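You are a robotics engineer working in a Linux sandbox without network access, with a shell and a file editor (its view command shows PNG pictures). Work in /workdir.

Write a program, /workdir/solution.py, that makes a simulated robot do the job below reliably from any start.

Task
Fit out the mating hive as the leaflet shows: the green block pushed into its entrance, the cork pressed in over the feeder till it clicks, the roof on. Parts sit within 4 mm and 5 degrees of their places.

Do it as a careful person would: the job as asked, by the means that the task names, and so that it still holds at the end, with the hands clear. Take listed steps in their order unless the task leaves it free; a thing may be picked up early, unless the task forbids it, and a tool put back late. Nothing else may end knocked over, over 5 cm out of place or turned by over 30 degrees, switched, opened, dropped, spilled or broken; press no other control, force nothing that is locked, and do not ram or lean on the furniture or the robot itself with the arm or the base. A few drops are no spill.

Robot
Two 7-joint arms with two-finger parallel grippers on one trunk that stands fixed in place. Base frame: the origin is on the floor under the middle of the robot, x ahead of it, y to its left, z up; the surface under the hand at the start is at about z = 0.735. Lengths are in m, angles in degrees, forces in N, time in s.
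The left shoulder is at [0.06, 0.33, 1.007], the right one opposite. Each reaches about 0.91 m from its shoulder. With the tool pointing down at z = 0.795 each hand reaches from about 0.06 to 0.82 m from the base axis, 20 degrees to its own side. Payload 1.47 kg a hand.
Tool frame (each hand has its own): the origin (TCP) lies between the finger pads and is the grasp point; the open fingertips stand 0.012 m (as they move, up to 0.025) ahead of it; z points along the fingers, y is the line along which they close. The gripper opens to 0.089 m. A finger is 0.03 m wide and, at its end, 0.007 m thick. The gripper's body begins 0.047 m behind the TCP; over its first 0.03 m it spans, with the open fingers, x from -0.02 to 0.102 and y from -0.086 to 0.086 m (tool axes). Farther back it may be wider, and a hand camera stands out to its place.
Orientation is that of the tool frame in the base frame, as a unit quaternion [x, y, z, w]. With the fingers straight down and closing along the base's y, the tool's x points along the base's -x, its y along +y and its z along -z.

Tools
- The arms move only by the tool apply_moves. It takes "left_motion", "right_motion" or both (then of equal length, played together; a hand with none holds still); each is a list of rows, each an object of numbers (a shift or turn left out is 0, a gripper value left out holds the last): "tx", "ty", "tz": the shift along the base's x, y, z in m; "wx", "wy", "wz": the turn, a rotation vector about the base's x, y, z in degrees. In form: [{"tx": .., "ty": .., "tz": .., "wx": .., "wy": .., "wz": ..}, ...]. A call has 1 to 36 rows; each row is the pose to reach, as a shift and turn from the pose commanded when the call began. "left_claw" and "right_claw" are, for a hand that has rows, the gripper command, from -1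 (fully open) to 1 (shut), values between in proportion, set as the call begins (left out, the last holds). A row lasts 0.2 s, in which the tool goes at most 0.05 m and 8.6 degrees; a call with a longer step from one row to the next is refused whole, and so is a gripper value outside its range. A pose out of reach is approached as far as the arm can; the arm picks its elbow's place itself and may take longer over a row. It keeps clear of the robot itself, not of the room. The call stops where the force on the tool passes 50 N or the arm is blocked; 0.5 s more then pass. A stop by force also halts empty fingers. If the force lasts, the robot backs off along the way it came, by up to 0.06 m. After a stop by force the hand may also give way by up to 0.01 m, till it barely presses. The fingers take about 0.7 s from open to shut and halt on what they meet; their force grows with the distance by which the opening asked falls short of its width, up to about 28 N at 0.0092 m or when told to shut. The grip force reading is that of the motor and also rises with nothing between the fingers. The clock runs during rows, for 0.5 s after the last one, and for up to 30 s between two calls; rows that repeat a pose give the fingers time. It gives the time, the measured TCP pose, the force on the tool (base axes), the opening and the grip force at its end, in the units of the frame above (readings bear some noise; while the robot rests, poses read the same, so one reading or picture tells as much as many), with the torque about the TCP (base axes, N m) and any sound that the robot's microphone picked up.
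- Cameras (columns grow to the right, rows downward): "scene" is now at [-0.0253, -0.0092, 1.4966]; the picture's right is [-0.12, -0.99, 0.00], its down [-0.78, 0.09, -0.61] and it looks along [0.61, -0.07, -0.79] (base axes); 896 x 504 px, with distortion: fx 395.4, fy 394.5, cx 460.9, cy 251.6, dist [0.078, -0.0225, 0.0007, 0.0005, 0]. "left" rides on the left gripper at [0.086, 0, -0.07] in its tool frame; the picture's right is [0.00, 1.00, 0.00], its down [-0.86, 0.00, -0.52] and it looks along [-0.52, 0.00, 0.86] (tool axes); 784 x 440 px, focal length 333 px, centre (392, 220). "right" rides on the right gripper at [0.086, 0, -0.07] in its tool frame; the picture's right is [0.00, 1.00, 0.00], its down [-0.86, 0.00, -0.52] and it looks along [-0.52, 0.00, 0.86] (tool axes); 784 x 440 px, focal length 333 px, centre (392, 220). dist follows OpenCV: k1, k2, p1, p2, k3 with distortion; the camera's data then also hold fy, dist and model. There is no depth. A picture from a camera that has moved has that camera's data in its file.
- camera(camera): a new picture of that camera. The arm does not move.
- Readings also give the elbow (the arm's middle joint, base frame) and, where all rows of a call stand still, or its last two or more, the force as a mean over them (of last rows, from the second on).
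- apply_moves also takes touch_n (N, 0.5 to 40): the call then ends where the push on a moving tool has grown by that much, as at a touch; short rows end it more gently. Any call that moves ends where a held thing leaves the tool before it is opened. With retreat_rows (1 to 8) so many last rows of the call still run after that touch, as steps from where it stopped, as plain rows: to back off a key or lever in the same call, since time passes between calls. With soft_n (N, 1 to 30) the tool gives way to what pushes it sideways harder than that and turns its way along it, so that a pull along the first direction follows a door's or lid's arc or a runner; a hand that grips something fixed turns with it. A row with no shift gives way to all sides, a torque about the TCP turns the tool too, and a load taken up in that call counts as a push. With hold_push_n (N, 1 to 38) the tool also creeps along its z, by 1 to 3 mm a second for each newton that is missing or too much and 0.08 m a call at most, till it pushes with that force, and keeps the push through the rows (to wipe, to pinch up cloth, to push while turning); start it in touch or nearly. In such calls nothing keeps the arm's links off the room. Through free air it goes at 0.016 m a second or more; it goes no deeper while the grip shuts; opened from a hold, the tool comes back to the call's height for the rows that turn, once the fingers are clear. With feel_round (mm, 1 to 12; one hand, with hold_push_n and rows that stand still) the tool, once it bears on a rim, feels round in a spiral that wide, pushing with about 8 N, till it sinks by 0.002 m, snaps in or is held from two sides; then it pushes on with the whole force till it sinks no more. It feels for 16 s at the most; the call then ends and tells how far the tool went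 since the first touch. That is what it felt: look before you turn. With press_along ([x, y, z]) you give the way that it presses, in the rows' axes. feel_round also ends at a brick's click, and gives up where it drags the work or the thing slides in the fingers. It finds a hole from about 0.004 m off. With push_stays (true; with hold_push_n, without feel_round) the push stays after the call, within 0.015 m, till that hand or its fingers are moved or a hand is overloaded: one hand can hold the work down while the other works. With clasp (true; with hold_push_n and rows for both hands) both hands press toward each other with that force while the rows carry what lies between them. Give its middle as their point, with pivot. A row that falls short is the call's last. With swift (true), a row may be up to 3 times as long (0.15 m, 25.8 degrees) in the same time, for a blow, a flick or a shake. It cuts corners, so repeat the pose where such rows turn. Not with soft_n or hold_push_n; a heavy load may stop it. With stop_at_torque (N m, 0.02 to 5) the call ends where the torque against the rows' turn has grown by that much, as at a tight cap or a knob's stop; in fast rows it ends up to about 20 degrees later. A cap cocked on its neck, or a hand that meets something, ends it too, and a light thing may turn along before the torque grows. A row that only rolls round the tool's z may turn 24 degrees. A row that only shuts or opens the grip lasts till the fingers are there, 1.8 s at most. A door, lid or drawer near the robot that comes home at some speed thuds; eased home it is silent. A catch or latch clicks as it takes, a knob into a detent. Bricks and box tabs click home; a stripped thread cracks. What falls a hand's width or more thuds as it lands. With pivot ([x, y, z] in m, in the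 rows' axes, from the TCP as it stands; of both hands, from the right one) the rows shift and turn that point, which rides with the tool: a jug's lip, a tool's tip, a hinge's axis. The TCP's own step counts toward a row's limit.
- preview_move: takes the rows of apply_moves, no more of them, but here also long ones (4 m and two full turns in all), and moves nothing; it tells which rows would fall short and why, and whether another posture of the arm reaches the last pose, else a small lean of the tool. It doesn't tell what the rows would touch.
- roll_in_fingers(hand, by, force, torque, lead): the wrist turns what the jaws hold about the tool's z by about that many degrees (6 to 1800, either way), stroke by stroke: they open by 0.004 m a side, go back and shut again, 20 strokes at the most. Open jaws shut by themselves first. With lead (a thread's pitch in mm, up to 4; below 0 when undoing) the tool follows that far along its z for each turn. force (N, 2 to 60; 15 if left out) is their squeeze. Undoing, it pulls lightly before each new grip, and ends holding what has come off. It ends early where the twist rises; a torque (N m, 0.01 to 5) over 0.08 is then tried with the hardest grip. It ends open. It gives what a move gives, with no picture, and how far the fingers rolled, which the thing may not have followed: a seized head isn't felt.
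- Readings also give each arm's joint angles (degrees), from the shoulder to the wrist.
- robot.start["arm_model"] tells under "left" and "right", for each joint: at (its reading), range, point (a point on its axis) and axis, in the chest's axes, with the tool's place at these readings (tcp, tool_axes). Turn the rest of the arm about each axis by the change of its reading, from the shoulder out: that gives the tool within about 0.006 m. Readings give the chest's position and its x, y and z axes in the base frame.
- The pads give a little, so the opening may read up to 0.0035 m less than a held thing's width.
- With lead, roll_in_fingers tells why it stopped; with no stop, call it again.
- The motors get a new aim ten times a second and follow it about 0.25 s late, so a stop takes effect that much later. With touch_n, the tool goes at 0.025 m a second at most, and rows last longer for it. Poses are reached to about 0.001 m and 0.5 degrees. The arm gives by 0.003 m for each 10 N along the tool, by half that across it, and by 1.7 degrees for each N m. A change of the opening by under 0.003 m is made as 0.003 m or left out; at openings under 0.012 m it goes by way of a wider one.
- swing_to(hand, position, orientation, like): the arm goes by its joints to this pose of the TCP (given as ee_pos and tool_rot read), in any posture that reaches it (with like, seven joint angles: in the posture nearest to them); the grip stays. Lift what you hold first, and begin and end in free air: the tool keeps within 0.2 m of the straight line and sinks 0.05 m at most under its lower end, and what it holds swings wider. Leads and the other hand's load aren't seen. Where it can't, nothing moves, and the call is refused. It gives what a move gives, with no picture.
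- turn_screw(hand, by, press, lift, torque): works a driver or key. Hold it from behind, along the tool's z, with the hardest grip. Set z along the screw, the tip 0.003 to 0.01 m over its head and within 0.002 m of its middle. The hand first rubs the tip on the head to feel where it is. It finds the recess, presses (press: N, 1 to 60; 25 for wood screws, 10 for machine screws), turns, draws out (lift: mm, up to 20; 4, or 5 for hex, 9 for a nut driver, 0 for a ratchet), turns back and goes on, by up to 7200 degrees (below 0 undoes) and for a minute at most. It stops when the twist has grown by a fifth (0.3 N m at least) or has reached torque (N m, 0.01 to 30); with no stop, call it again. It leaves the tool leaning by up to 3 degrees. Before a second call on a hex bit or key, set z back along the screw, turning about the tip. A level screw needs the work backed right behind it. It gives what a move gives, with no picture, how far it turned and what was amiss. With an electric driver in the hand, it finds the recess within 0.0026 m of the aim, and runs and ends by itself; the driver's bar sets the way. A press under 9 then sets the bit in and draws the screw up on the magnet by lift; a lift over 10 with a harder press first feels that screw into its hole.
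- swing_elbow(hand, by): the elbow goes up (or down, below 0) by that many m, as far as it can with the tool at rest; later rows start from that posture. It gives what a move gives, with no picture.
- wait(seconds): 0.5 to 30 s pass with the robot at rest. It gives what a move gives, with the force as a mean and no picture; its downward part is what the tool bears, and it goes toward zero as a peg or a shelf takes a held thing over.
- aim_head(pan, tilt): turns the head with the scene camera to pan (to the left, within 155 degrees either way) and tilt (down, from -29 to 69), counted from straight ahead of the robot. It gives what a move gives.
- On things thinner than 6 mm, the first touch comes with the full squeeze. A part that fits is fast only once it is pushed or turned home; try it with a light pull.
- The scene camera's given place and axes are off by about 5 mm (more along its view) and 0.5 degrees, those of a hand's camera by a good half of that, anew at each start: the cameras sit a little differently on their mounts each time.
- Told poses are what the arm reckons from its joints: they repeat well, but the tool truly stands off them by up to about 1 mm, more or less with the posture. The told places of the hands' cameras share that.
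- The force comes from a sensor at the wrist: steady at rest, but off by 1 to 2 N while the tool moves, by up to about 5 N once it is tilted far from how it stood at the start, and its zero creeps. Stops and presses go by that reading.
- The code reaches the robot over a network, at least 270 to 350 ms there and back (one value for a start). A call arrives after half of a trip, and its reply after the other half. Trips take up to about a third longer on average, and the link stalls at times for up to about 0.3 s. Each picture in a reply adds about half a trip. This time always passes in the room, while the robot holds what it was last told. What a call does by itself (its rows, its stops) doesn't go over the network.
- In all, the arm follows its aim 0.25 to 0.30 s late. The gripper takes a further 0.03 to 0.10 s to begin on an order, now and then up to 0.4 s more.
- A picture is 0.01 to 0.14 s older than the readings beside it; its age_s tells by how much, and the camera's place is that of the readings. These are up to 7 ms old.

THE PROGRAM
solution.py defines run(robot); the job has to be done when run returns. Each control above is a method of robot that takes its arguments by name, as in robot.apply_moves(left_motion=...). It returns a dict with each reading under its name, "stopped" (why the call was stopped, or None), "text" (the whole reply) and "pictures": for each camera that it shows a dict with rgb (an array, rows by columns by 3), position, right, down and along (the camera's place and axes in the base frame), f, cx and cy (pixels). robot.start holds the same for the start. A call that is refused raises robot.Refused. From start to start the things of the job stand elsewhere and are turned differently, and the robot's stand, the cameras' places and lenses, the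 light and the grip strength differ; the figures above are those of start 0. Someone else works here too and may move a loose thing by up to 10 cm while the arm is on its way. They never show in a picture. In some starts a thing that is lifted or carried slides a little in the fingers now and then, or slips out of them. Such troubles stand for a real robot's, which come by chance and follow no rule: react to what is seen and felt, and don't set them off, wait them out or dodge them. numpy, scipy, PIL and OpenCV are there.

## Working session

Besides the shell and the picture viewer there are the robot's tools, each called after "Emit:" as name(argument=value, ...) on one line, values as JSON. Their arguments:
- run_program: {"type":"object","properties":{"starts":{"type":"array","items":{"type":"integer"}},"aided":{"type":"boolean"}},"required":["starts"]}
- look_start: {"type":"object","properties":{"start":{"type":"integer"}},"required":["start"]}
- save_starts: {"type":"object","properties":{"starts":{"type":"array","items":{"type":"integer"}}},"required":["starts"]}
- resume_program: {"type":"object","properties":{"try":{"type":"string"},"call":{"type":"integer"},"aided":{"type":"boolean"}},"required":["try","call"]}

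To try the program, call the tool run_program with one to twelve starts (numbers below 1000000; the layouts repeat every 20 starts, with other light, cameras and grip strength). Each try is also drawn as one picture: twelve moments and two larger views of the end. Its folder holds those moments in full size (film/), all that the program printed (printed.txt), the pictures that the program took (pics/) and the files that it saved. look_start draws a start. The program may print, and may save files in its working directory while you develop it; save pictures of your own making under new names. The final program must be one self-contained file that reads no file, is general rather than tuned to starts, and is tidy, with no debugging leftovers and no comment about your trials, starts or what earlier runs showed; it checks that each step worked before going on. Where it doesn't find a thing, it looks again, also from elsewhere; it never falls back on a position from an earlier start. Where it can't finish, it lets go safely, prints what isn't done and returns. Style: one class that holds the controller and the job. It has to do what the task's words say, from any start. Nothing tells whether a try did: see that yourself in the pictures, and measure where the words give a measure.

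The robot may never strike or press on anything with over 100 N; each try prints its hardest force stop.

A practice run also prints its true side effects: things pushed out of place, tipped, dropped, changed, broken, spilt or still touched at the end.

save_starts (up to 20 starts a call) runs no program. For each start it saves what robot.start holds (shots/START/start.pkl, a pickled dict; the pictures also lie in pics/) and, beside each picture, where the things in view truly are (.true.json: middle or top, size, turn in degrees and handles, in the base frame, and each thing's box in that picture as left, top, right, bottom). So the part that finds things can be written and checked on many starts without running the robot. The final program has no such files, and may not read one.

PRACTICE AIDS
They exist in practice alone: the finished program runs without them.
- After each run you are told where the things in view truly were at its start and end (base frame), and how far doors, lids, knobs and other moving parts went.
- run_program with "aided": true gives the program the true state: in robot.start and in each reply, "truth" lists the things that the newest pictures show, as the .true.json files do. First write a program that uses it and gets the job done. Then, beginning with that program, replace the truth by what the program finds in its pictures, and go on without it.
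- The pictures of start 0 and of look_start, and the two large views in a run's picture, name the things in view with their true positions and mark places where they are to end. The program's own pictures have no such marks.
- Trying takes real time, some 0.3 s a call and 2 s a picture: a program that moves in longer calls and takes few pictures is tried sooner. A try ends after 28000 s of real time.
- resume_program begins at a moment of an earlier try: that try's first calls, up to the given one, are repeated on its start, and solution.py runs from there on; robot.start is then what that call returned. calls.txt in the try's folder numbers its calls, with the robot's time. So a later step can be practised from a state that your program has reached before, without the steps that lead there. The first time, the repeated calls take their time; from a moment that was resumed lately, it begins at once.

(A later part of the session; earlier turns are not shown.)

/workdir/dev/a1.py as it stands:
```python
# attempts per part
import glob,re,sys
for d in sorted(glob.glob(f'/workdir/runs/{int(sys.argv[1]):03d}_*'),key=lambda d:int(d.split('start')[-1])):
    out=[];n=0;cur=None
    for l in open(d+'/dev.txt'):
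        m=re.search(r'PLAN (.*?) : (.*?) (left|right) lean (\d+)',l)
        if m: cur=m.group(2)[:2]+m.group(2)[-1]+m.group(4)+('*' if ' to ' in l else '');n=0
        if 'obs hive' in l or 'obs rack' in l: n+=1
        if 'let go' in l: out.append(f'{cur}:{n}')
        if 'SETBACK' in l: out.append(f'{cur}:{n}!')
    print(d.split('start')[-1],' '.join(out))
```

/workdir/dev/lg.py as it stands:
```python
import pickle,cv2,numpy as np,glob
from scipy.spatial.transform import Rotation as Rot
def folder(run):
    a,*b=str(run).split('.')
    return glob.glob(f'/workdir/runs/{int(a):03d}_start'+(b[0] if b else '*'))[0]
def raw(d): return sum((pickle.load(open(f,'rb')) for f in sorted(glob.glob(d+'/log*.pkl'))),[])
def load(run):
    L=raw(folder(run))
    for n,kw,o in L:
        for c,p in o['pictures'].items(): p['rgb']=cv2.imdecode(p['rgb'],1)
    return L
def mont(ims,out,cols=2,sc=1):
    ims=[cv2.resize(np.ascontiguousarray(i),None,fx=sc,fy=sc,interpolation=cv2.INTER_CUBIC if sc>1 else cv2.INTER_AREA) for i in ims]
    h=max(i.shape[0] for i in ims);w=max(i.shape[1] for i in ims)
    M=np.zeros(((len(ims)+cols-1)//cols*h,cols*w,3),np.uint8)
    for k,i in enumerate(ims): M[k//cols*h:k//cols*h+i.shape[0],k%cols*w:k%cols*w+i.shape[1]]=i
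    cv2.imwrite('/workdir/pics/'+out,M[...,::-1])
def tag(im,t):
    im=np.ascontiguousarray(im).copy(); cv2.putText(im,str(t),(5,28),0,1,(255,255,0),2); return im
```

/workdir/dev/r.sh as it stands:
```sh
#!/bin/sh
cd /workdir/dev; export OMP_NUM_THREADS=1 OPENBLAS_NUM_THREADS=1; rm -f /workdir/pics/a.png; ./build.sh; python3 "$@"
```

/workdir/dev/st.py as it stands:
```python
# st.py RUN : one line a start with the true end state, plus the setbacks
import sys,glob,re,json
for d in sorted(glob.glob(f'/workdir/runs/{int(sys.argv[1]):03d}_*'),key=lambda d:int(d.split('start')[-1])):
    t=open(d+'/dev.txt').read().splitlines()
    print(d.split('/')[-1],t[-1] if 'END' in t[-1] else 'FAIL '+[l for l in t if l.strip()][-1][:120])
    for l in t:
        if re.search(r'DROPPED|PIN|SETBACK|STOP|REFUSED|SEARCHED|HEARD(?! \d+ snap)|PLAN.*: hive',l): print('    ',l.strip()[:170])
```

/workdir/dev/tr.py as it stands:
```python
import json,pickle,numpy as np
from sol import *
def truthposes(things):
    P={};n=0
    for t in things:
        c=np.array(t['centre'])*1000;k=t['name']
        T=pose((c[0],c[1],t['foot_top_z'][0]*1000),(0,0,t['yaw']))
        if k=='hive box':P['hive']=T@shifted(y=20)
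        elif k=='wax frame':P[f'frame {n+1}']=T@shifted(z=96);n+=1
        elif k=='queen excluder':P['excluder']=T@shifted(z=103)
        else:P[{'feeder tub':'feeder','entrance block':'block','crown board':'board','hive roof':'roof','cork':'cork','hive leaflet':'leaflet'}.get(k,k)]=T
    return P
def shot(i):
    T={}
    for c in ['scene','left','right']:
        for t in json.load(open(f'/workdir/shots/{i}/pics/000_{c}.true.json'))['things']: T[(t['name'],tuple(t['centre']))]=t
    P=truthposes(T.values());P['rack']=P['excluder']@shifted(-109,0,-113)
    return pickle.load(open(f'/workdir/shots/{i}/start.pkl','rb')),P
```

Emit:
run_program(starts=[40,41,42,43,44,45,46,47,48,49,50,51], aided=true)

```text
start 40: the program ran to its end; ended at 549 s after 231 calls; force stops 0; side effects: none; picture: runs/026_start40/film.png
truly, at the start (base frame, m): hive box middle [0.609, -0.225, 0.798], turned -85.0 degrees; wax frame middle [0.63, 0.144, 0.801], turned -90.0 degrees; wax frame middle [0.63, 0.102, 0.801], turned -90.0 degrees; wax frame middle [0.63, 0.06, 0.801], turned -90.0 degrees; wax frame middle [0.63, 0.018, 0.801], turned -90.0 degrees; queen excluder middle [0.63, -0.028, 0.796], turned -90.0 degrees; feeder tub middle [0.418, 0.251, 0.786], turned -99.0 degrees; entrance block middle [0.578, 0.287, 0.746], turned 90.0 degrees; crown board middle [0.42, -0.288, 0.747], turned -85.0 degrees; hive roof middle [0.623, -0.528, 0.776], turned 73.0 degrees; cork middle [0.374, -0.068, 0.747], turned 85.0 degrees
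truly, at the end (base frame, m): hive box middle [0.629, -0.223, 0.798], turned -87.0 degrees; wax frame middle [0.645, -0.14, 0.803], turned -87.0 degrees; wax frame middle [0.647, -0.173, 0.803], turned -87.0 degrees; wax frame middle [0.649, -0.208, 0.803], turned -87.0 degrees; entrance block middle [0.576, -0.192, 0.758], turned -87.0 degrees; crown board middle [0.649, -0.221, 0.865], turned -87.0 degrees; hive roof middle [0.649, -0.221, 0.888], turned -87.0 degrees

start 41: the program ran to its end; ended at 547 s after 231 calls; force stops 0; side effects: none; picture: runs/026_start41/film.png
truly, at the start (base frame, m): hive box middle [0.518, -0.163, 0.798], turned -97.0 degrees; wax frame middle [0.53, 0.244, 0.801], turned -90.0 degrees; wax frame middle [0.53, 0.202, 0.801], turned -90.0 degrees; wax frame middle [0.53, 0.16, 0.801], turned -90.0 degrees; wax frame middle [0.53, 0.118, 0.801], turned -90.0 degrees; queen excluder middle [0.53, 0.072, 0.796], turned -90.0 degrees; feeder tub middle [0.375, 0.103, 0.786], turned -157.0 degrees; entrance block middle [0.565, 0.006, 0.746], turned -20.0 degrees; crown board middle [0.332, -0.162, 0.747], turned -95.0 degrees; hive roof middle [0.484, -0.431, 0.776], turned 0.0 degrees; cork middle [0.45, 0.001, 0.747], turned 114.0 degrees; hive leaflet middle [0.742, -0.068, 0.868], turned -90.0 degrees
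truly, at the end (base frame, m): hive box middle [0.517, -0.189, 0.798], turned -97.0 degrees; wax frame middle [0.547, -0.109, 0.803], turned -97.0 degrees; wax frame middle [0.543, -0.142, 0.803], turned -97.0 degrees; wax frame middle [0.539, -0.176, 0.803], turned -96.0 degrees; wax frame middle [0.534, -0.21, 0.803], turned -97.0 degrees; queen excluder middle [0.532, -0.236, 0.798], turned -96.0 degrees; feeder tub middle [0.528, -0.266, 0.798], turned -96.0 degrees; entrance block middle [0.47, -0.148, 0.758], turned -97.0 degrees; crown board middle [0.538, -0.191, 0.865], turned -97.0 degrees; hive roof middle [0.537, -0.191, 0.888], turned -97.0 degrees; cork middle [0.529, -0.268, 0.865], turned 66.0 degrees

start 42: the program ran to its end; ended at 894 s after 332 calls; force stops 1, the hardest at 58 N; side effects: none; picture: runs/026_start42/film.png
truly, at the start (base frame, m): hive box middle [0.568, -0.154, 0.798], turned 98.0 degrees; wax frame middle [0.58, 0.294, 0.801], turned -90.0 degrees; wax frame middle [0.58, 0.252, 0.801], turned -90.0 degrees; wax frame middle [0.58, 0.21, 0.801], turned -90.0 degrees; wax frame middle [0.58, 0.168, 0.801], turned -90.0 degrees; queen excluder middle [0.58, 0.122, 0.796], turned -90.0 degrees; feeder tub middle [0.368, 0.252, 0.786], turned -90.0 degrees; entrance block middle [0.356, 0.132, 0.746], turned -27.0 degrees; crown board middle [0.365, -0.084, 0.747], turned -92.0 degrees; hive roof middle [0.491, -0.459, 0.776], turned 17.0 degrees; cork middle [0.625, 0.034, 0.747], turned -79.0 degrees
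truly, at the end (base frame, m): hive box middle [0.556, -0.112, 0.798], turned -37.0 degrees; entrance block middle [0.495, -0.135, 0.758], turned -36.0 degrees; hive roof middle [0.565, -0.096, 0.888], turned 143.0 degrees

start 43: the program ran to its end; ended at 800 s after 312 calls; force stops 0; side effects: none; picture: runs/026_start43/film.png
truly, at the start (base frame, m): hive box middle [0.582, -0.171, 0.798], turned -83.0 degrees; wax frame middle [0.58, 0.194, 0.801], turned -90.0 degrees; wax frame middle [0.58, 0.152, 0.801], turned -90.0 degrees; wax frame middle [0.58, 0.11, 0.801], turned -90.0 degrees; wax frame middle [0.58, 0.068, 0.801], turned -90.0 degrees; queen excluder middle [0.58, 0.022, 0.796], turned -90.0 degrees; feeder tub middle [0.468, 0.241, 0.786], turned 167.0 degrees; entrance block middle [0.39, 0.087, 0.746], turned -145.0 degrees; crown board middle [0.393, -0.124, 0.747], turned -83.0 degrees; hive roof middle [0.508, -0.503, 0.776], turned -148.0 degrees; cork middle [0.686, 0.141, 0.747], turned 53.0 degrees; hive leaflet middle [0.804, -0.226, 0.868], turned -92.0 degrees
truly, at the end (base frame, m): hive box middle [0.583, -0.169, 0.798], turned -84.0 degrees; feeder tub middle [0.612, -0.242, 0.798], turned -84.0 degrees; entrance block middle [0.528, -0.14, 0.758], turned -84.0 degrees; crown board middle [0.604, -0.167, 0.865], turned -84.0 degrees; hive roof middle [0.604, -0.167, 0.888], turned 97.0 degrees

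start 44: the program ran to its end; ended at 554 s after 236 calls; force stops 0; side effects: none; picture: runs/026_start44/film.png
truly, at the start (base frame, m): hive box middle [0.578, -0.254, 0.798], turned -99.0 degrees; wax frame middle [0.58, 0.144, 0.801], turned -90.0 degrees; wax frame middle [0.58, 0.102, 0.801], turned -90.0 degrees; wax frame middle [0.58, 0.06, 0.801], turned -90.0 degrees; wax frame middle [0.58, 0.018, 0.801], turned -90.0 degrees; queen excluder middle [0.58, -0.028, 0.796], turned -90.0 degrees; feeder tub middle [0.416, 0.128, 0.786], turned 85.0 degrees; entrance block middle [0.588, 0.249, 0.746], turned 63.0 degrees; crown board middle [0.382, -0.272, 0.747], turned -93.0 degrees; hive roof middle [0.573, -0.568, 0.776], turned -162.0 degrees; cork middle [0.352, -0.081, 0.747], turned -178.0 degrees; hive leaflet middle [0.828, -0.156, 0.868], turned -97.0 degrees
truly, at the end (base frame, m): hive box middle [0.58, -0.254, 0.798], turned -99.0 degrees; wax frame middle [0.613, -0.175, 0.803], turned -99.0 degrees; entrance block middle [0.535, -0.211, 0.758], turned -99.0 degrees; crown board middle [0.6, -0.257, 0.865], turned -99.0 degrees; hive roof middle [0.601, -0.256, 0.888], turned 81.0 degrees; cork middle [0.588, -0.333, 0.865], turned 145.0 degrees

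start 45: the program ran to its end; ended at 535 s after 225 calls; force stops 0; side effects: none; picture: runs/026_start45/film.png
truly, at the start (base frame, m): hive box middle [0.438, -0.157, 0.798], turned -92.0 degrees; wax frame middle [0.48, 0.244, 0.801], turned -90.0 degrees; wax frame middle [0.48, 0.202, 0.801], turned -90.0 degrees; wax frame middle [0.48, 0.16, 0.801], turned -90.0 degrees; wax frame middle [0.48, 0.118, 0.801], turned -90.0 degrees; queen excluder middle [0.48, 0.072, 0.796], turned -90.0 degrees; feeder tub middle [0.273, 0.12, 0.786], turned 111.0 degrees; entrance block middle [0.377, 0.031, 0.746], turned 115.0 degrees; crown board middle [0.257, -0.184, 0.747], turned -89.0 degrees; hive roof middle [0.46, -0.528, 0.776], turned -4.0 degrees; cork middle [0.573, -0.048, 0.747], turned 161.0 degrees; hive leaflet middle [0.73, -0.12, 0.868], turned -89.0 degrees
truly, at the end (base frame, m): hive box middle [0.44, -0.157, 0.798], turned -91.0 degrees; entrance block middle [0.389, -0.121, 0.758], turned -91.0 degrees; crown board middle [0.46, -0.157, 0.865], turned -91.0 degrees; hive roof middle [0.458, -0.155, 0.888], turned 89.0 degrees; cork middle [0.459, -0.234, 0.865], turned -153.0 degrees

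start 46: the program ran to its end; ended at 543 s after 226 calls; force stops 0; side effects: none; picture: runs/026_start46/film.png
truly, at the start (base frame, m): hive box middle [0.476, -0.322, 0.798], turned -76.0 degrees; wax frame middle [0.48, 0.094, 0.801], turned -90.0 degrees; wax frame middle [0.48, 0.052, 0.801], turned -90.0 degrees; wax frame middle [0.48, 0.01, 0.801], turned -90.0 degrees; wax frame middle [0.48, -0.032, 0.801], turned -90.0 degrees; queen excluder middle [0.48, -0.078, 0.796], turned -90.0 degrees; feeder tub middle [0.353, 0.215, 0.786], turned -171.0 degrees; entrance block middle [0.35, -0.082, 0.746], turned -176.0 degrees; crown board middle [0.273, -0.274, 0.747], turned -84.0 degrees; hive roof middle [0.531, -0.655, 0.776], turned -108.0 degrees; cork middle [0.371, 0.006, 0.747], turned 129.0 degrees; hive leaflet middle [0.732, -0.211, 0.868], turned -92.0 degrees
truly, at the end (base frame, m): hive box middle [0.476, -0.324, 0.798], turned -63.0 degrees; wax frame middle [0.455, -0.241, 0.803], turned -63.0 degrees; wax frame middle [0.471, -0.271, 0.803], turned -63.0 degrees; wax frame middle [0.487, -0.302, 0.803], turned -63.0 degrees; wax frame middle [0.502, -0.332, 0.803], turned -63.0 degrees; queen excluder middle [0.514, -0.355, 0.798], turned -63.0 degrees; feeder tub middle [0.529, -0.385, 0.798], turned 117.0 degrees; entrance block middle [0.413, -0.317, 0.758], turned -63.0 degrees; crown board middle [0.494, -0.315, 0.865], turned -63.0 degrees; hive roof middle [0.494, -0.315, 0.888], turned 117.0 degrees; cork middle [0.53, -0.384, 0.865], turned 148.0 degrees

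start 47: the program ran to its end; ended at 579 s after 235 calls; force stops 0; side effects: none; picture: runs/026_start47/film.png
truly, at the start (base frame, m): hive box middle [0.5, -0.178, 0.798], turned -92.0 degrees; wax frame middle [0.53, 0.194, 0.801], turned -90.0 degrees; wax frame middle [0.53, 0.152, 0.801], turned -90.0 degrees; wax frame middle [0.53, 0.11, 0.801], turned -90.0 degrees; wax frame middle [0.53, 0.068, 0.801], turned -90.0 degrees; queen excluder middle [0.53, 0.022, 0.796], turned -90.0 degrees; feeder tub middle [0.37, 0.177, 0.786], turned 26.0 degrees; entrance block middle [0.362, 0.314, 0.746], turned -129.0 degrees; crown board middle [0.32, -0.209, 0.747], turned -88.0 degrees; hive roof middle [0.465, -0.512, 0.776], turned 140.0 degrees; cork middle [0.296, -0.029, 0.747], turned -144.0 degrees
truly, at the end (base frame, m): hive box middle [0.5, -0.177, 0.798], turned -92.0 degrees; wax frame middle [0.523, -0.095, 0.803], turned -92.0 degrees; wax frame middle [0.522, -0.129, 0.803], turned -92.0 degrees; wax frame middle [0.521, -0.163, 0.803], turned -92.0 degrees; wax frame middle [0.518, -0.197, 0.803], turned -92.0 degrees; queen excluder middle [0.518, -0.223, 0.798], turned -92.0 degrees; feeder tub middle [0.518, -0.254, 0.798], turned -92.0 degrees; entrance block middle [0.449, -0.141, 0.758], turned -92.0 degrees; crown board middle [0.52, -0.177, 0.865], turned -92.0 degrees; hive roof middle [0.521, -0.178, 0.888], turned -92.0 degrees; cork middle [0.518, -0.254, 0.865], turned 165.0 degrees

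start 48: the program ran to its end; ended at 567 s after 246 calls; force stops 0; side effects: none; picture: runs/026_start48/film.png
truly, at the start (base frame, m): hive box middle [0.519, -0.103, 0.798], turned -82.0 degrees; wax frame middle [0.53, 0.244, 0.801], turned -90.0 degrees; wax frame middle [0.53, 0.202, 0.801], turned -90.0 degrees; wax frame middle [0.53, 0.16, 0.801], turned -90.0 degrees; wax frame middle [0.53, 0.118, 0.801], turned -90.0 degrees; queen excluder middle [0.53, 0.072, 0.796], turned -90.0 degrees; feeder tub middle [0.668, 0.305, 0.786], turned 122.0 degrees; entrance block middle [0.379, 0.146, 0.746], turned 43.0 degrees; crown board middle [0.326, -0.168, 0.747], turned -98.0 degrees; hive roof middle [0.481, -0.454, 0.776], turned -143.0 degrees; cork middle [0.336, 0.04, 0.747], turned -8.0 degrees
truly, at the end (base frame, m): hive box middle [0.521, -0.097, 0.798], turned -96.0 degrees; entrance block middle [0.471, -0.055, 0.758], turned -96.0 degrees; crown board middle [0.542, -0.098, 0.865], turned -96.0 degrees; hive roof middle [0.541, -0.098, 0.888], turned -95.0 degrees; cork middle [0.534, -0.175, 0.865], turned -56.0 degrees

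start 49: the program ran to its end; ended at 507 s after 216 calls; force stops 0; side effects: none; picture: runs/026_start49/film.png
truly, at the start (base frame, m): hive box middle [0.458, -0.287, 0.798], turned -97.0 degrees; wax frame middle [0.48, 0.144, 0.801], turned -90.0 degrees; wax frame middle [0.48, 0.102, 0.801], turned -90.0 degrees; wax frame middle [0.48, 0.06, 0.801], turned -90.0 degrees; wax frame middle [0.48, 0.018, 0.801], turned -90.0 degrees; queen excluder middle [0.48, -0.028, 0.796], turned -90.0 degrees; feeder tub middle [0.333, 0.175, 0.786], turned 153.0 degrees; entrance block middle [0.363, -0.038, 0.746], turned 80.0 degrees; crown board middle [0.268, -0.24, 0.747], turned -84.0 degrees; hive roof middle [0.596, -0.559, 0.776], turned -18.0 degrees; cork middle [0.301, 0.085, 0.747], turned -108.0 degrees; hive leaflet middle [0.714, -0.184, 0.868], turned -102.0 degrees
truly, at the end (base frame, m): hive box middle [0.459, -0.286, 0.798], turned -97.0 degrees; wax frame middle [0.477, -0.308, 0.803], turned -96.0 degrees; queen excluder middle [0.475, -0.334, 0.798], turned -97.0 degrees; entrance block middle [0.412, -0.246, 0.758], turned -97.0 degrees; crown board middle [0.48, -0.289, 0.865], turned -96.0 degrees; hive roof middle [0.48, -0.29, 0.888], turned 83.0 degrees

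start 50: the program ran to its end; ended at 893 s after 334 calls; force stops 0; side effects: none; picture: runs/026_start50/film.png
truly, at the start (base frame, m): hive box middle [0.489, -0.18, 0.798], turned -94.0 degrees; wax frame middle [0.48, 0.194, 0.801], turned -90.0 degrees; wax frame middle [0.48, 0.152, 0.801], turned -90.0 degrees; wax frame middle [0.48, 0.11, 0.801], turned -90.0 degrees; wax frame middle [0.48, 0.068, 0.801], turned -90.0 degrees; queen excluder middle [0.48, 0.022, 0.796], turned -90.0 degrees; feeder tub middle [0.298, 0.225, 0.786], turned -1.0 degrees; entrance block middle [0.327, 0.076, 0.746], turned 157.0 degrees; crown board middle [0.289, -0.204, 0.747], turned -102.0 degrees; hive roof middle [0.418, -0.461, 0.776], turned 6.0 degrees; cork middle [0.333, -0.052, 0.747], turned -156.0 degrees; hive leaflet middle [0.728, -0.137, 0.868], turned -94.0 degrees
truly, at the end (base frame, m): hive box middle [0.491, -0.181, 0.798], turned -94.0 degrees; wax frame middle [0.48, 0.194, 0.801], turned -90.0 degrees; wax frame middle [0.48, 0.152, 0.801], turned -90.0 degrees; wax frame middle [0.48, 0.11, 0.801], turned -90.0 degrees; wax frame middle [0.441, -0.351, 0.767], turned 96.0 degrees; queen excluder middle [0.509, -0.227, 0.798], turned -94.0 degrees; feeder tub middle [0.507, -0.261, 0.798], turned -94.0 degrees; entrance block middle [0.443, -0.144, 0.758], turned -94.0 degrees; crown board middle [0.289, -0.204, 0.747], turned -102.0 degrees; hive roof middle [0.418, -0.461, 0.776], turned 6.0 degrees; cork middle [0.333, -0.052, 0.747], turned -156.0 degrees
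Stopped: the frame 1 slipped out of the fingers. Not fitted: frame 1, frame 2, frame 3, frame 4, board, cork, roof.

start 51: the program ran to its end; ended at 900 s after 342 calls; force stops 0; side effects: none; picture: runs/026_start51/film.png
truly, at the start (base frame, m): hive box middle [0.556, -0.23, 0.798], turned 91.0 degrees; wax frame middle [0.58, 0.144, 0.801], turned -90.0 degrees; wax frame middle [0.58, 0.102, 0.801], turned -90.0 degrees; wax frame middle [0.58, 0.06, 0.801], turned -90.0 degrees; wax frame middle [0.58, 0.018, 0.801], turned -90.0 degrees; queen excluder middle [0.58, -0.028, 0.796], turned -90.0 degrees; feeder tub middle [0.446, 0.212, 0.786], turned 45.0 degrees; entrance block middle [0.437, 0.089, 0.746], turned 148.0 degrees; crown board middle [0.385, -0.26, 0.747], turned -92.0 degrees; hive roof middle [0.521, -0.559, 0.776], turned -133.0 degrees; cork middle [0.46, 0.017, 0.747], turned 174.0 degrees
truly, at the end (base frame, m): hive box middle [0.541, -0.227, 0.798], turned 92.0 degrees; wax frame middle [0.521, -0.209, 0.803], turned -88.0 degrees; wax frame middle [0.522, -0.243, 0.803], turned -88.0 degrees; wax frame middle [0.523, -0.277, 0.803], turned -88.0 degrees; wax frame middle [0.524, -0.311, 0.803], turned -88.0 degrees; queen excluder middle [0.52, -0.183, 0.798], turned -88.0 degrees; feeder tub middle [0.519, -0.153, 0.798], turned -88.0 degrees; entrance block middle [0.593, -0.261, 0.758], turned 92.0 degrees; crown board middle [0.385, -0.26, 0.747], turned -92.0 degrees; hive roof middle [0.521, -0.559, 0.776], turned -133.0 degrees; cork middle [0.46, 0.017, 0.747], turned 174.0 degrees
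Stopped: there is no room to fit the board. Not fitted: board, cork, roof.
```

```bash
cd /workdir/dev; python3 st.py 26; python3 a1.py 26; ./r.sh sl.py 26 2>&1 | tail -40
```

```text
026_start40 231 t549 END
026_start41 231 t547 END
     14 t32 PLAN block : hive right lean 0 cost 0.2 to [538.1 -190.4 735.5 | -0.0 -0.0 -96.8] cpu 7
026_start42 332 t894 END
     !! SETBACK 258 the roof doesn't sit right
     275 t688 PIN roof [ 536.  -161.2  785. ] None cpu 5
     STOP 287 stopped in row 11 (right hand): the force on the tool passed its limit at 58 N (the readings are from after the stop); the commanded pose is now the m
     295 t759 PIN roof [ 526.5 -145.2  785. ] None cpu 5
     311 t826 PIN roof [ 538.9 -152.3  785. ] [568.7 -95.4 843.3 | -1.0 -1.0 142.9] slant 1 err -1.1 -2.7 -3.7 yaw -0.1 tilt 0 cpu 12
026_start43 312 t800 END
     !! SETBACK 22 the fingers missed the block
     !! SETBACK 147 the frame 3 isn't where it was
     165 t421 PIN frame 3 [578.9 148.2 785. ] [580.4 152.2 849.6 | -0.1 -0.0 -89.6] slant 0 err 0.4 0.2 0.6 yaw 0.4 tilt 0 cpu 9
     !! SETBACK 247 the hive isn't where it was
     !! SETBACK 257 the hive isn't where it was
     !! SETBACK 267 the hive isn't where it was
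026_start44 236 t554 END
     !! SETBACK 22 the fingers missed the block
026_start45 225 t534 END
026_start46 226 t543 END
     14 t31 PLAN block : hive right lean 0 cost 0.2 to [495.7 -318.9 735.4 | -0.0 -0.0 -62.3] cpu 6
026_start47 235 t579 END
     STOP 48 stopped in row 31 (right hand): the held thing left the tool; the commanded pose is now the measured one
     !! SETBACK 48 the excluder slipped out of the fingers
     66 t195 PIN excluder [ 514.5 -222.2  785. ] [519.8 -225.2 849.8 | -0.4 -0.1 88.4] slant 0 err 1.1 -1.4 0.3 yaw 0.4 tilt 0 cpu 8
026_start48 246 t566 END
     67 t186 PLAN feeder : hive left lean 0 cost 0.2 to [541.8 -99.5 734.9 | -0.0 -0.1 -96.1] cpu 5
     !! SETBACK 217 the fingers missed the roof
026_start49 216 t507 END
026_start50 FAIL 334 t892 GAVE UP
     HEARD 25 thud
     STOP 25 stopped in row 8 (left hand): the held thing left the tool; the commanded pose is now the measured one
     !! SETBACK 25 the block slipped out of the fingers
     43 t136 PIN block [258.5 -26.9 785. ] [259.0 -26.0 756.0 | -179.4 0.2 -0.4] slant 179 err 0.0 -1.9 -1.0 yaw -0.1 tilt 180 cpu 6
     HEARD 137 thud
     STOP 137 stopped in row 5 (right hand): the held thing left the tool; the commanded pose is now the measured one
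     !! SETBACK 137 the frame 1 slipped out of the fingers
     154 t419 PIN frame 1 [517.3 -37.2 785. ] [518.1 -36.8 829.5 | -0.2 -0.2 -89.6] slant 0 err 0.1 -1.9 -1.5 yaw 0.4 tilt 0 cpu 10
     !! SETBACK 181 the frame 1 doesn't go into its place
     !! SETBACK 209 the frame 1 doesn't go into its place
     !! SETBACK 236 the frame 1 doesn't go into its place
     !! SETBACK 264 the frame 1 doesn't go into its place
     !! SETBACK 293 the frame 1 doesn't go into its place
     !! SETBACK 321 the frame 1 doesn't go into its place
     HEARD 329 thud
     STOP 329 stopped in row 4 (right hand): the held thing left the tool; the commanded pose is now the measured one
     !! SETBACK 333 the frame 1 slipped out of the fingers
026_start51 FAIL 342 t900 GAVE UP
     !! SETBACK 36 the block can't be lined up
     STOP 61 stopped in row 25 (right hand): the held thing left the tool; the commanded pose is now the measured one
     !! SETBACK 61 the block slipped out of the fingers
     STOP 62 stopped in row 3 (right hand): the held thing left the tool; the commanded pose is now the measured one
     79 t228 PIN block [ 625.1 -244.9  785. ] [626.3 -248.0 746.3 | -1.1 -0.1 113.8] slant 1 err 0.2 1.1 -0.7 yaw 0.8 tilt 0 cpu 7
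     STOP 111 stopped in row 5 (right hand): the held thing left the tool; the commanded pose is now the measured one
     !! SETBACK 111 the excluder slipped out of the fingers
     128 t350 PIN excluder [577.7 -27.1 785. ] [579.1 -27.3 847.6 | 0.1 -0.1 90.1] slant 0 err 0.1 0.8 0.1 yaw 0.1 tilt 0 cpu 9
     STOP 207 stopped in row 4 (right hand): the held thing left the tool; the commanded pose is now the measured one
     !! SETBACK 207 the frame 3 slipped out of the fingers
     225 t577 PIN frame 3 [581.1 103.1 785. ] [579.8 102.4 849.0 | 0.3 0.5 -90.2] slant 1 err -1.3 -0.2 -0.0 yaw -0.2 tilt 0 cpu 8
     !! SETBACK 263 there is no room to fit the board
     !! SETBACK 275 there is no room to fit the board
     !! SETBACK 286 there is no room to fit the board
     !! SETBACK 297 there is no room to fit the board
     !! SETBACK 308 there is no room to fit the board
     !! SETBACK 319 there is no room to fit the board
     !! SETBACK 330 there is no room to fit the board
     !! SETBACK 341 there is no room to fit the board
40 blk16:1 exr10:1 fer8:1 fr115:1 fr215:1 fr330:1 fr415*:1 fr40:1 bod0:1 cok0:1 rof0:1
41 hie0*:1 blk15*:0 blk30:1 exr0:1 fer0:1 fr115:1 fr215:1 fr315:1 fr40:1 bod0:1 cok0:1 rof0:1
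42 blk0*:0 blk12:1 exr10:1 fer0:1 fr115*:1 fr10:1 fr240:1 fr330:1 fr415:1 bod0:1 cok0:1 rof0:1 rof0:1! rof0:1
43 blk30:0! blk16:1 exr0:1 fer0*:0 fer0:1 fr115:1 fr215:1 fr330:0! fr330:1 fr40:1 bod0:1 cok0*:0 cok0:0! cok1:0! cok1:0! cok2:1 rof0:1
44 blk16:0! blk12:1 exr0:1 fer0:1 fr10:1 fr215:1 fr315:1 fr40*:1 fr40:1 bod0:1 cok0:1 rof0:1
45 blk8*:0 blk16:1 exr0:1 fer0:1 fr10:1 fr20:1 fr30:1 fr40:1 bod0:1 cok15:1 rof0:1
46 hie0*:1 blk28*:0 blk16:1 exr0:1 fer0:1 fr10:1 fr20:1 fr30:1 fr40:1 bod15:1 cok15:1 rof0:1
47 blk12:1 exr0:1! exr0:1 fer0:1 fr10:1 fr215:1 fr315:1 fr40:1 bod0:1 cok0:1 rof0:1
48 blk0*:0 blk16:1 exr0:1 hie0*:1 fer8:1 fr115:1 fr215:1 fr30:1 fr40:1 bod0:1 cok0:1 rof0:0! rof0:1
49 blk8*:0 blk16:1 exr0:1 fer0:1 fr10:1 fr20:1 fr30:1 fr40:1 bod15:1 cok0:1 rof0:1
50 blk15*:0! blk135*:0 blk45*:0 blk16:1 exr0:1 fer0:1 fr10:0! fr10:2! fr11*:2! fr12*:2! fr11*:2! fr11*:2! fr10*:2! fr11*:0!
51 blk15*:0 blk16:1! blk21*:0 blk16:1! blk16:1 exr0:0! exr0:1 fer8:1 fr10:1 fr215:1 fr315:0! fr315:1 fr430:1 fr430:1! fr430:1! fr430:1! fr430:1! fr430:1! fr430:1! fr430:1! fr430:1!
026_start40 blk(16) -1,-2/0 exr(10) -1,-1/0 fer(7) 1,-1/0 fr1(14) -0,-1/0 fr2(14) -2,-1/0 fr3(29) 0,0/0 fr4(14) -1,0/0 fr4(0) -1,-1/0 bod(0) -0,-1/0 cok(0) -1,-0/0 rof(0) 1,-2/0
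026_start41 blk(14) -1,-0/0 blk(29) 1,-0/0 exr(0) -1,-0/0 fer(0) -0,-0/0 fr1(14) 1,0/1 fr2(14) 1,1/0 fr3(14) -0,2/0 fr4(0) -1,0/0 bod(0) 1,-1/0 cok(0) 0,0/0 rof(0) 0,-1/0
026_start42 blk(0) 1,-1/0 blk(11) -1,-3/0 exr(10) 1,1/0 fer(0) -1,-0/0 fr1(14) 0,-0/0 fr1(0) -5,-5/0 fr2(39) -1,-1/0 fr3(29) 0,-0/0 fr4(14) -0,1/0 bod(0) -1,-2/0 cok(0) -1,-0/0 rof(0) -0,-1/0 rof(0) -1,-0/1
026_start43 blk(16) -1,-1/0 exr(0) 0,1/0 fer(0) -1,0/1 fr1(14) 0,-1/0 fr2(14) 0,-0/1 fr3(29) 1,-0/0 fr4(0) -1,-1/1 bod(0) -1,1/0 cok(0) -0,1/1 cok(0) -0,-1/1 rof(0) 0,0/0
026_start44 blk(11) 1,-0/0 exr(0) -0,-1/0 fer(0) 0,-1/0 fr1(0) 0,-2/0 fr2(14) -1,-1/0 fr3(14) -1,-1/0 fr4(0) -2,-1/0 bod(0) -1,-2/0 cok(0) -2,-1/0 rof(0) -1,-3/0
026_start45 blk(7) 1,-0/0 blk(16) 1,0/0 exr(0) -1,2/0 fer(0) -0,0/0 fr1(0) -0,0/0 fr2(0) -0,-0/1 fr3(0) -0,-0/0 fr4(0) -1,0/0 bod(0) 0,-1/0 cok(14) -1,-1/0 rof(0) -0,-1/0
026_start46 blk(28) 0,1/0 blk(16) 0,-0/0 exr(0) -0,-1/0 fer(0) 1,-1/1 fr1(0) -0,-1/0 fr2(0) 1,0/0 fr3(0) -1,-0/0 fr4(0) 0,-0/0 bod(14) 1,-2/0 cok(14) -1,-1/1 rof(0) 0,-0/0
026_start47 blk(11) -1,-0/0 exr(0) 0,1/0 exr(0) -1,-0/0 fer(0) 0,-0/0 fr1(0) 0,-0/0 fr2(14) -2,-10/3 fr3(14) 0,0/1 fr4(0) 1,-0/0 bod(0) -0,-1/0 cok(0) 0,-0/0 rof(0) -1,-1/0
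026_start48 blk(0) -0,-0/0 blk(16) 1,-1/0 exr(0) 0,1/0 fer(7) 1,1/0 fr1(14) -0,1/0 fr2(14) -0,0/1 fr3(0) -0,-1/0 fr4(0) -1,0/0 bod(0) -2,0/0 cok(0) -1,-1/0 rof(0) -0,-1/0
026_start49 blk(7) 1,0/0 blk(16) -1,2/0 exr(0) 1,0/0 fer(0) -1,-0/0 fr1(0) -0,-0/1 fr2(0) -0,1/0 fr3(0) 0,0/0 fr4(0) -1,-0/1 bod(14) 0,0/0 cok(0) -1,-1/0 rof(0) -1,-0/0
026_start50 blk(14) 0,1/0 blk(135) -1,1/90 blk(45) -1,-0/0 blk(16) -1,-1/0 exr(0) 0,0/0 fer(0) 0,0/0 fr1(0) 4,-7/7
026_start51 blk(14) 1,-0/0 blk(16) -1,-1/2 exr(0) 0,-0/0 fer(7) -0,-6/0 fr1(0) -0,-1/0 fr2(14) 0,0/0 fr3(14) 1,-4/0 fr4(29) 0,0/1
```

```bash
cd /workdir/dev; cat calls.py rs.py lg.py; sed -n '/PLAN roof/,$p' ../runs/026_start42/dev.txt | cut -c1-260
```

```text
import sys
from lg import *
np.set_printoptions(suppress=True,linewidth=200,precision=1)
L=load(sys.argv[1]);a=int(sys.argv[2]) if len(sys.argv)>2 else 0;b=int(sys.argv[3]) if len(sys.argv)>3 else 9999
for k,(n,kw,o) in enumerate(L):
    if not a<=k<=b: continue
    s=f'{k} {n} '
    side=None
    for key,v in kw.items():
        if key.endswith('_motion'): side=key[:-7]; s+=f'{side[0].upper()}x{len(v)} {np.array(list(v[-1].values()))*[1e3,1e3,1e3,1,1,1]} '
        elif key=='hand': side=v
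        else: s+=f'{key}={np.round(v,2) if not isinstance(v,str) else v} '
    if side and f'{side}_ee_pos' in o:
        s+=f"-> t{o['time_s']} {np.array(o[side+'_ee_pos'])*1e3} F{np.array(o[side+'_contact_force'])} w{o[side+'_grip_width']*1e3:.1f}"
        if len(sys.argv)>4: s+=f" J{np.array(o[side+'_joint angles'])}"
    s+=' '+(o.get('refused') or o.get('text','').split('time_s')[0].strip().replace('\n',' '))[:260] if n!='camera' else ''
    print(s)
# replay from snapshots: at(run,k) -> job state just before call k's picture is used, and the view
from lg import *
from tr import *
import pickle
np.set_printoptions(suppress=True,linewidth=200,precision=2)
_c={}
class Fake:
    def __init__(s,d): s.start=d
def restore(J,blob):
    d=pickle.loads(blob)
    for n,t in d['things'].items():
        vars(J.things[n]).update(t)
        if t['base']: J.things[n].base=J.things[t['base']]
    for h,v in zip(J.hands,d['hands']):
        vars(h).update(v); h.holds=J.things[h.holds] if h.holds else None
    vars(J).update(d['rest'])
def data(run):
    if run not in _c:
        L=load(run);_c.clear();_c[run]=(L,pickle.load(open(folder(run)+'/snaps.pkl','rb')),HiveFitter(Fake(L[0][2])))
    return _c[run]
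def at(run,k):
    L,S,J=data(run);restore(J,S[k-1])
    v=None
    for c,p in L[k][2]['pictures'].items():
        v=J.view_of(c,p);v.raw=p['rgb'];v.k=k;v.cam=c;v.truth=L[k][2].get('truth');v.hand=J.hands[c=='right']
    return J,v
def tp(v): return truthposes(v.truth['things'] if isinstance(v.truth,dict) else v.truth)
def overlay(v,items,c=None,half=110,sc=3,found=False):
    """items: (shape,pose,hiders); crop round world point c"""
    u=v.size/2 if c is None else project(v,carried(inv(v.pose),c))
    w,h=(half,half) if np.isscalar(half) else half
    M=np.array([[sc,0,-(u[0]-w)*sc],[0,sc,-(u[1]-h)*sc]],float)
    im=cv2.warpAffine(v.raw,M,(int(2*w*sc),int(2*h*sc)),flags=cv2.INTER_CUBIC)
    im=np.clip(255*(im/255.)**0.75,0,255).astype(np.uint8)
    for shape,T,hid in items:
        e=expected_edges(changed(v,hiders=hid),shape,inv(v.pose)@T)
        for p in e.pixels:
            q=M@np.r_[p,1];cv2.circle(im,(int(round(q[0])),int(round(q[1]))),1,(255,0,0),-1)
    return tag(im,v.k)
import pickle,cv2,numpy as np,glob
from scipy.spatial.transform import Rotation as Rot
def folder(run):
    a,*b=str(run).split('.')
    return glob.glob(f'/workdir/runs/{int(a):03d}_start'+(b[0] if b else '*'))[0]
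def raw(d): return sum((pickle.load(open(f,'rb')) for f in sorted(glob.glob(d+'/log*.pkl'))),[])
def load(run):
    L=raw(folder(run))
    for n,kw,o in L:
        for c,p in o['pictures'].items(): p['rgb']=cv2.imdecode(p['rgb'],1)
    return L
def mont(ims,out,cols=2,sc=1):
    ims=[cv2.resize(np.ascontiguousarray(i),None,fx=sc,fy=sc,interpolation=cv2.INTER_CUBIC if sc>1 else cv2.INTER_AREA) for i in ims]
    h=max(i.shape[0] for i in ims);w=max(i.shape[1] for i in ims)
    M=np.zeros(((len(ims)+cols-1)//cols*h,cols*w,3),np.uint8)
    for k,i in enumerate(ims): M[k//cols*h:k//cols*h+i.shape[0],k%cols*w:k%cols*w+i.shape[1]]=i
    cv2.imwrite('/workdir/pics/'+out,M[...,::-1])
def tag(im,t):
    im=np.ascontiguousarray(im).copy(); cv2.putText(im,str(t),(5,28),0,1,(255,255,0),2); return im
239 t588 PLAN roof : roof right lean 0 cost 0.5  cpu 0
   242 t595 obs roof moved 2.3 0.0 sh 0.97 col 0.97 n 202 err -1.0 0.1 -2.6 yaw 0.3 tilt 0
   245 t604 took w17.9 [-0.4  0.9 -0.1]
   248 t610 held [-0.2 -0.0 0.7 | 0.1 0.1 -0.1] w17.9 err -0.8 -2.0 -2.0 yaw 0.3 tilt 0
   248 t610 obs hive moved 5.2 0.2 sh 0.70 col 0.92 n 175 err -4.2 2.5 1.3 yaw 0.3 tilt 0
   253 t628 let go at [0.2 -0.8 117.5 | -0.1 -0.1 -0.2] [ 0.5  1.1 -3. ]
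   258 t635 inspect [-1.3 -0.8 107.8 | 0.1 -0.0 0.1] err -1.0 -0.2 -2.9 yaw 0.3 tilt 0 | hive err -3.2 2.5 1.3 yaw 0.3 tilt 0
!! SETBACK 258 the roof doesn't sit right
   275 t688 PIN roof [ 536.  -161.2  785. ] None cpu 5
   STOP 287 stopped in row 11 (right hand): the force on the tool passed its limit at 58 N (the readings are from after the stop); the commanded pose is now the m
   295 t759 PIN roof [ 526.5 -145.2  785. ] None cpu 5
   311 t826 PIN roof [ 538.9 -152.3  785. ] [568.7 -95.4 843.3 | -1.0 -1.0 142.9] slant 1 err -1.1 -2.7 -3.7 yaw -0.1 tilt 0 cpu 12
311 t826 survey cpu 97 hive err -3.1 -5.4 0.0 yaw -1.2 tilt 0; rack no truth; leaflet err -19.8 -1.2 1.5 yaw 0.1 tilt 0; roof err -1.1 -2.7 -3.7 yaw -0.1 tilt 0
311 t826 PLAN roof : roof right lean 0 cost 0.7  cpu 0
   314 t845 obs roof moved 2.6 0.5 sh 0.83 col 0.96 n 110 err -2.6 -0.2 -3.4 yaw 0.4 tilt 0
   317 t852 took w17.9 [0.3 0.6 0.6]
   321 t860 held [-0.3 -0.2 -0.4 | -0.8 -0.4 0.0] w17.9 err 0.7 -1.1 -2.2 yaw -0.2 tilt 1
   321 t860 obs hive moved 5.4 1.8 sh 0.54 col 0.91 n 152 err -3.4 -0.4 -0.1 yaw 0.6 tilt 0
   326 t879 let go at [-0.1 -0.6 110.2 | 0.2 0.4 -0.2] [ 0.1 -0.2 -1.4]
   331 t886 inspect [-1.4 -0.7 109.3 | 0.1 0.2 -0.1] err -0.1 -0.1 -2.8 yaw 0.5 tilt 0 | hive err -1.4 -0.4 -0.1 yaw 0.6 tilt 0
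332 t894 END
```

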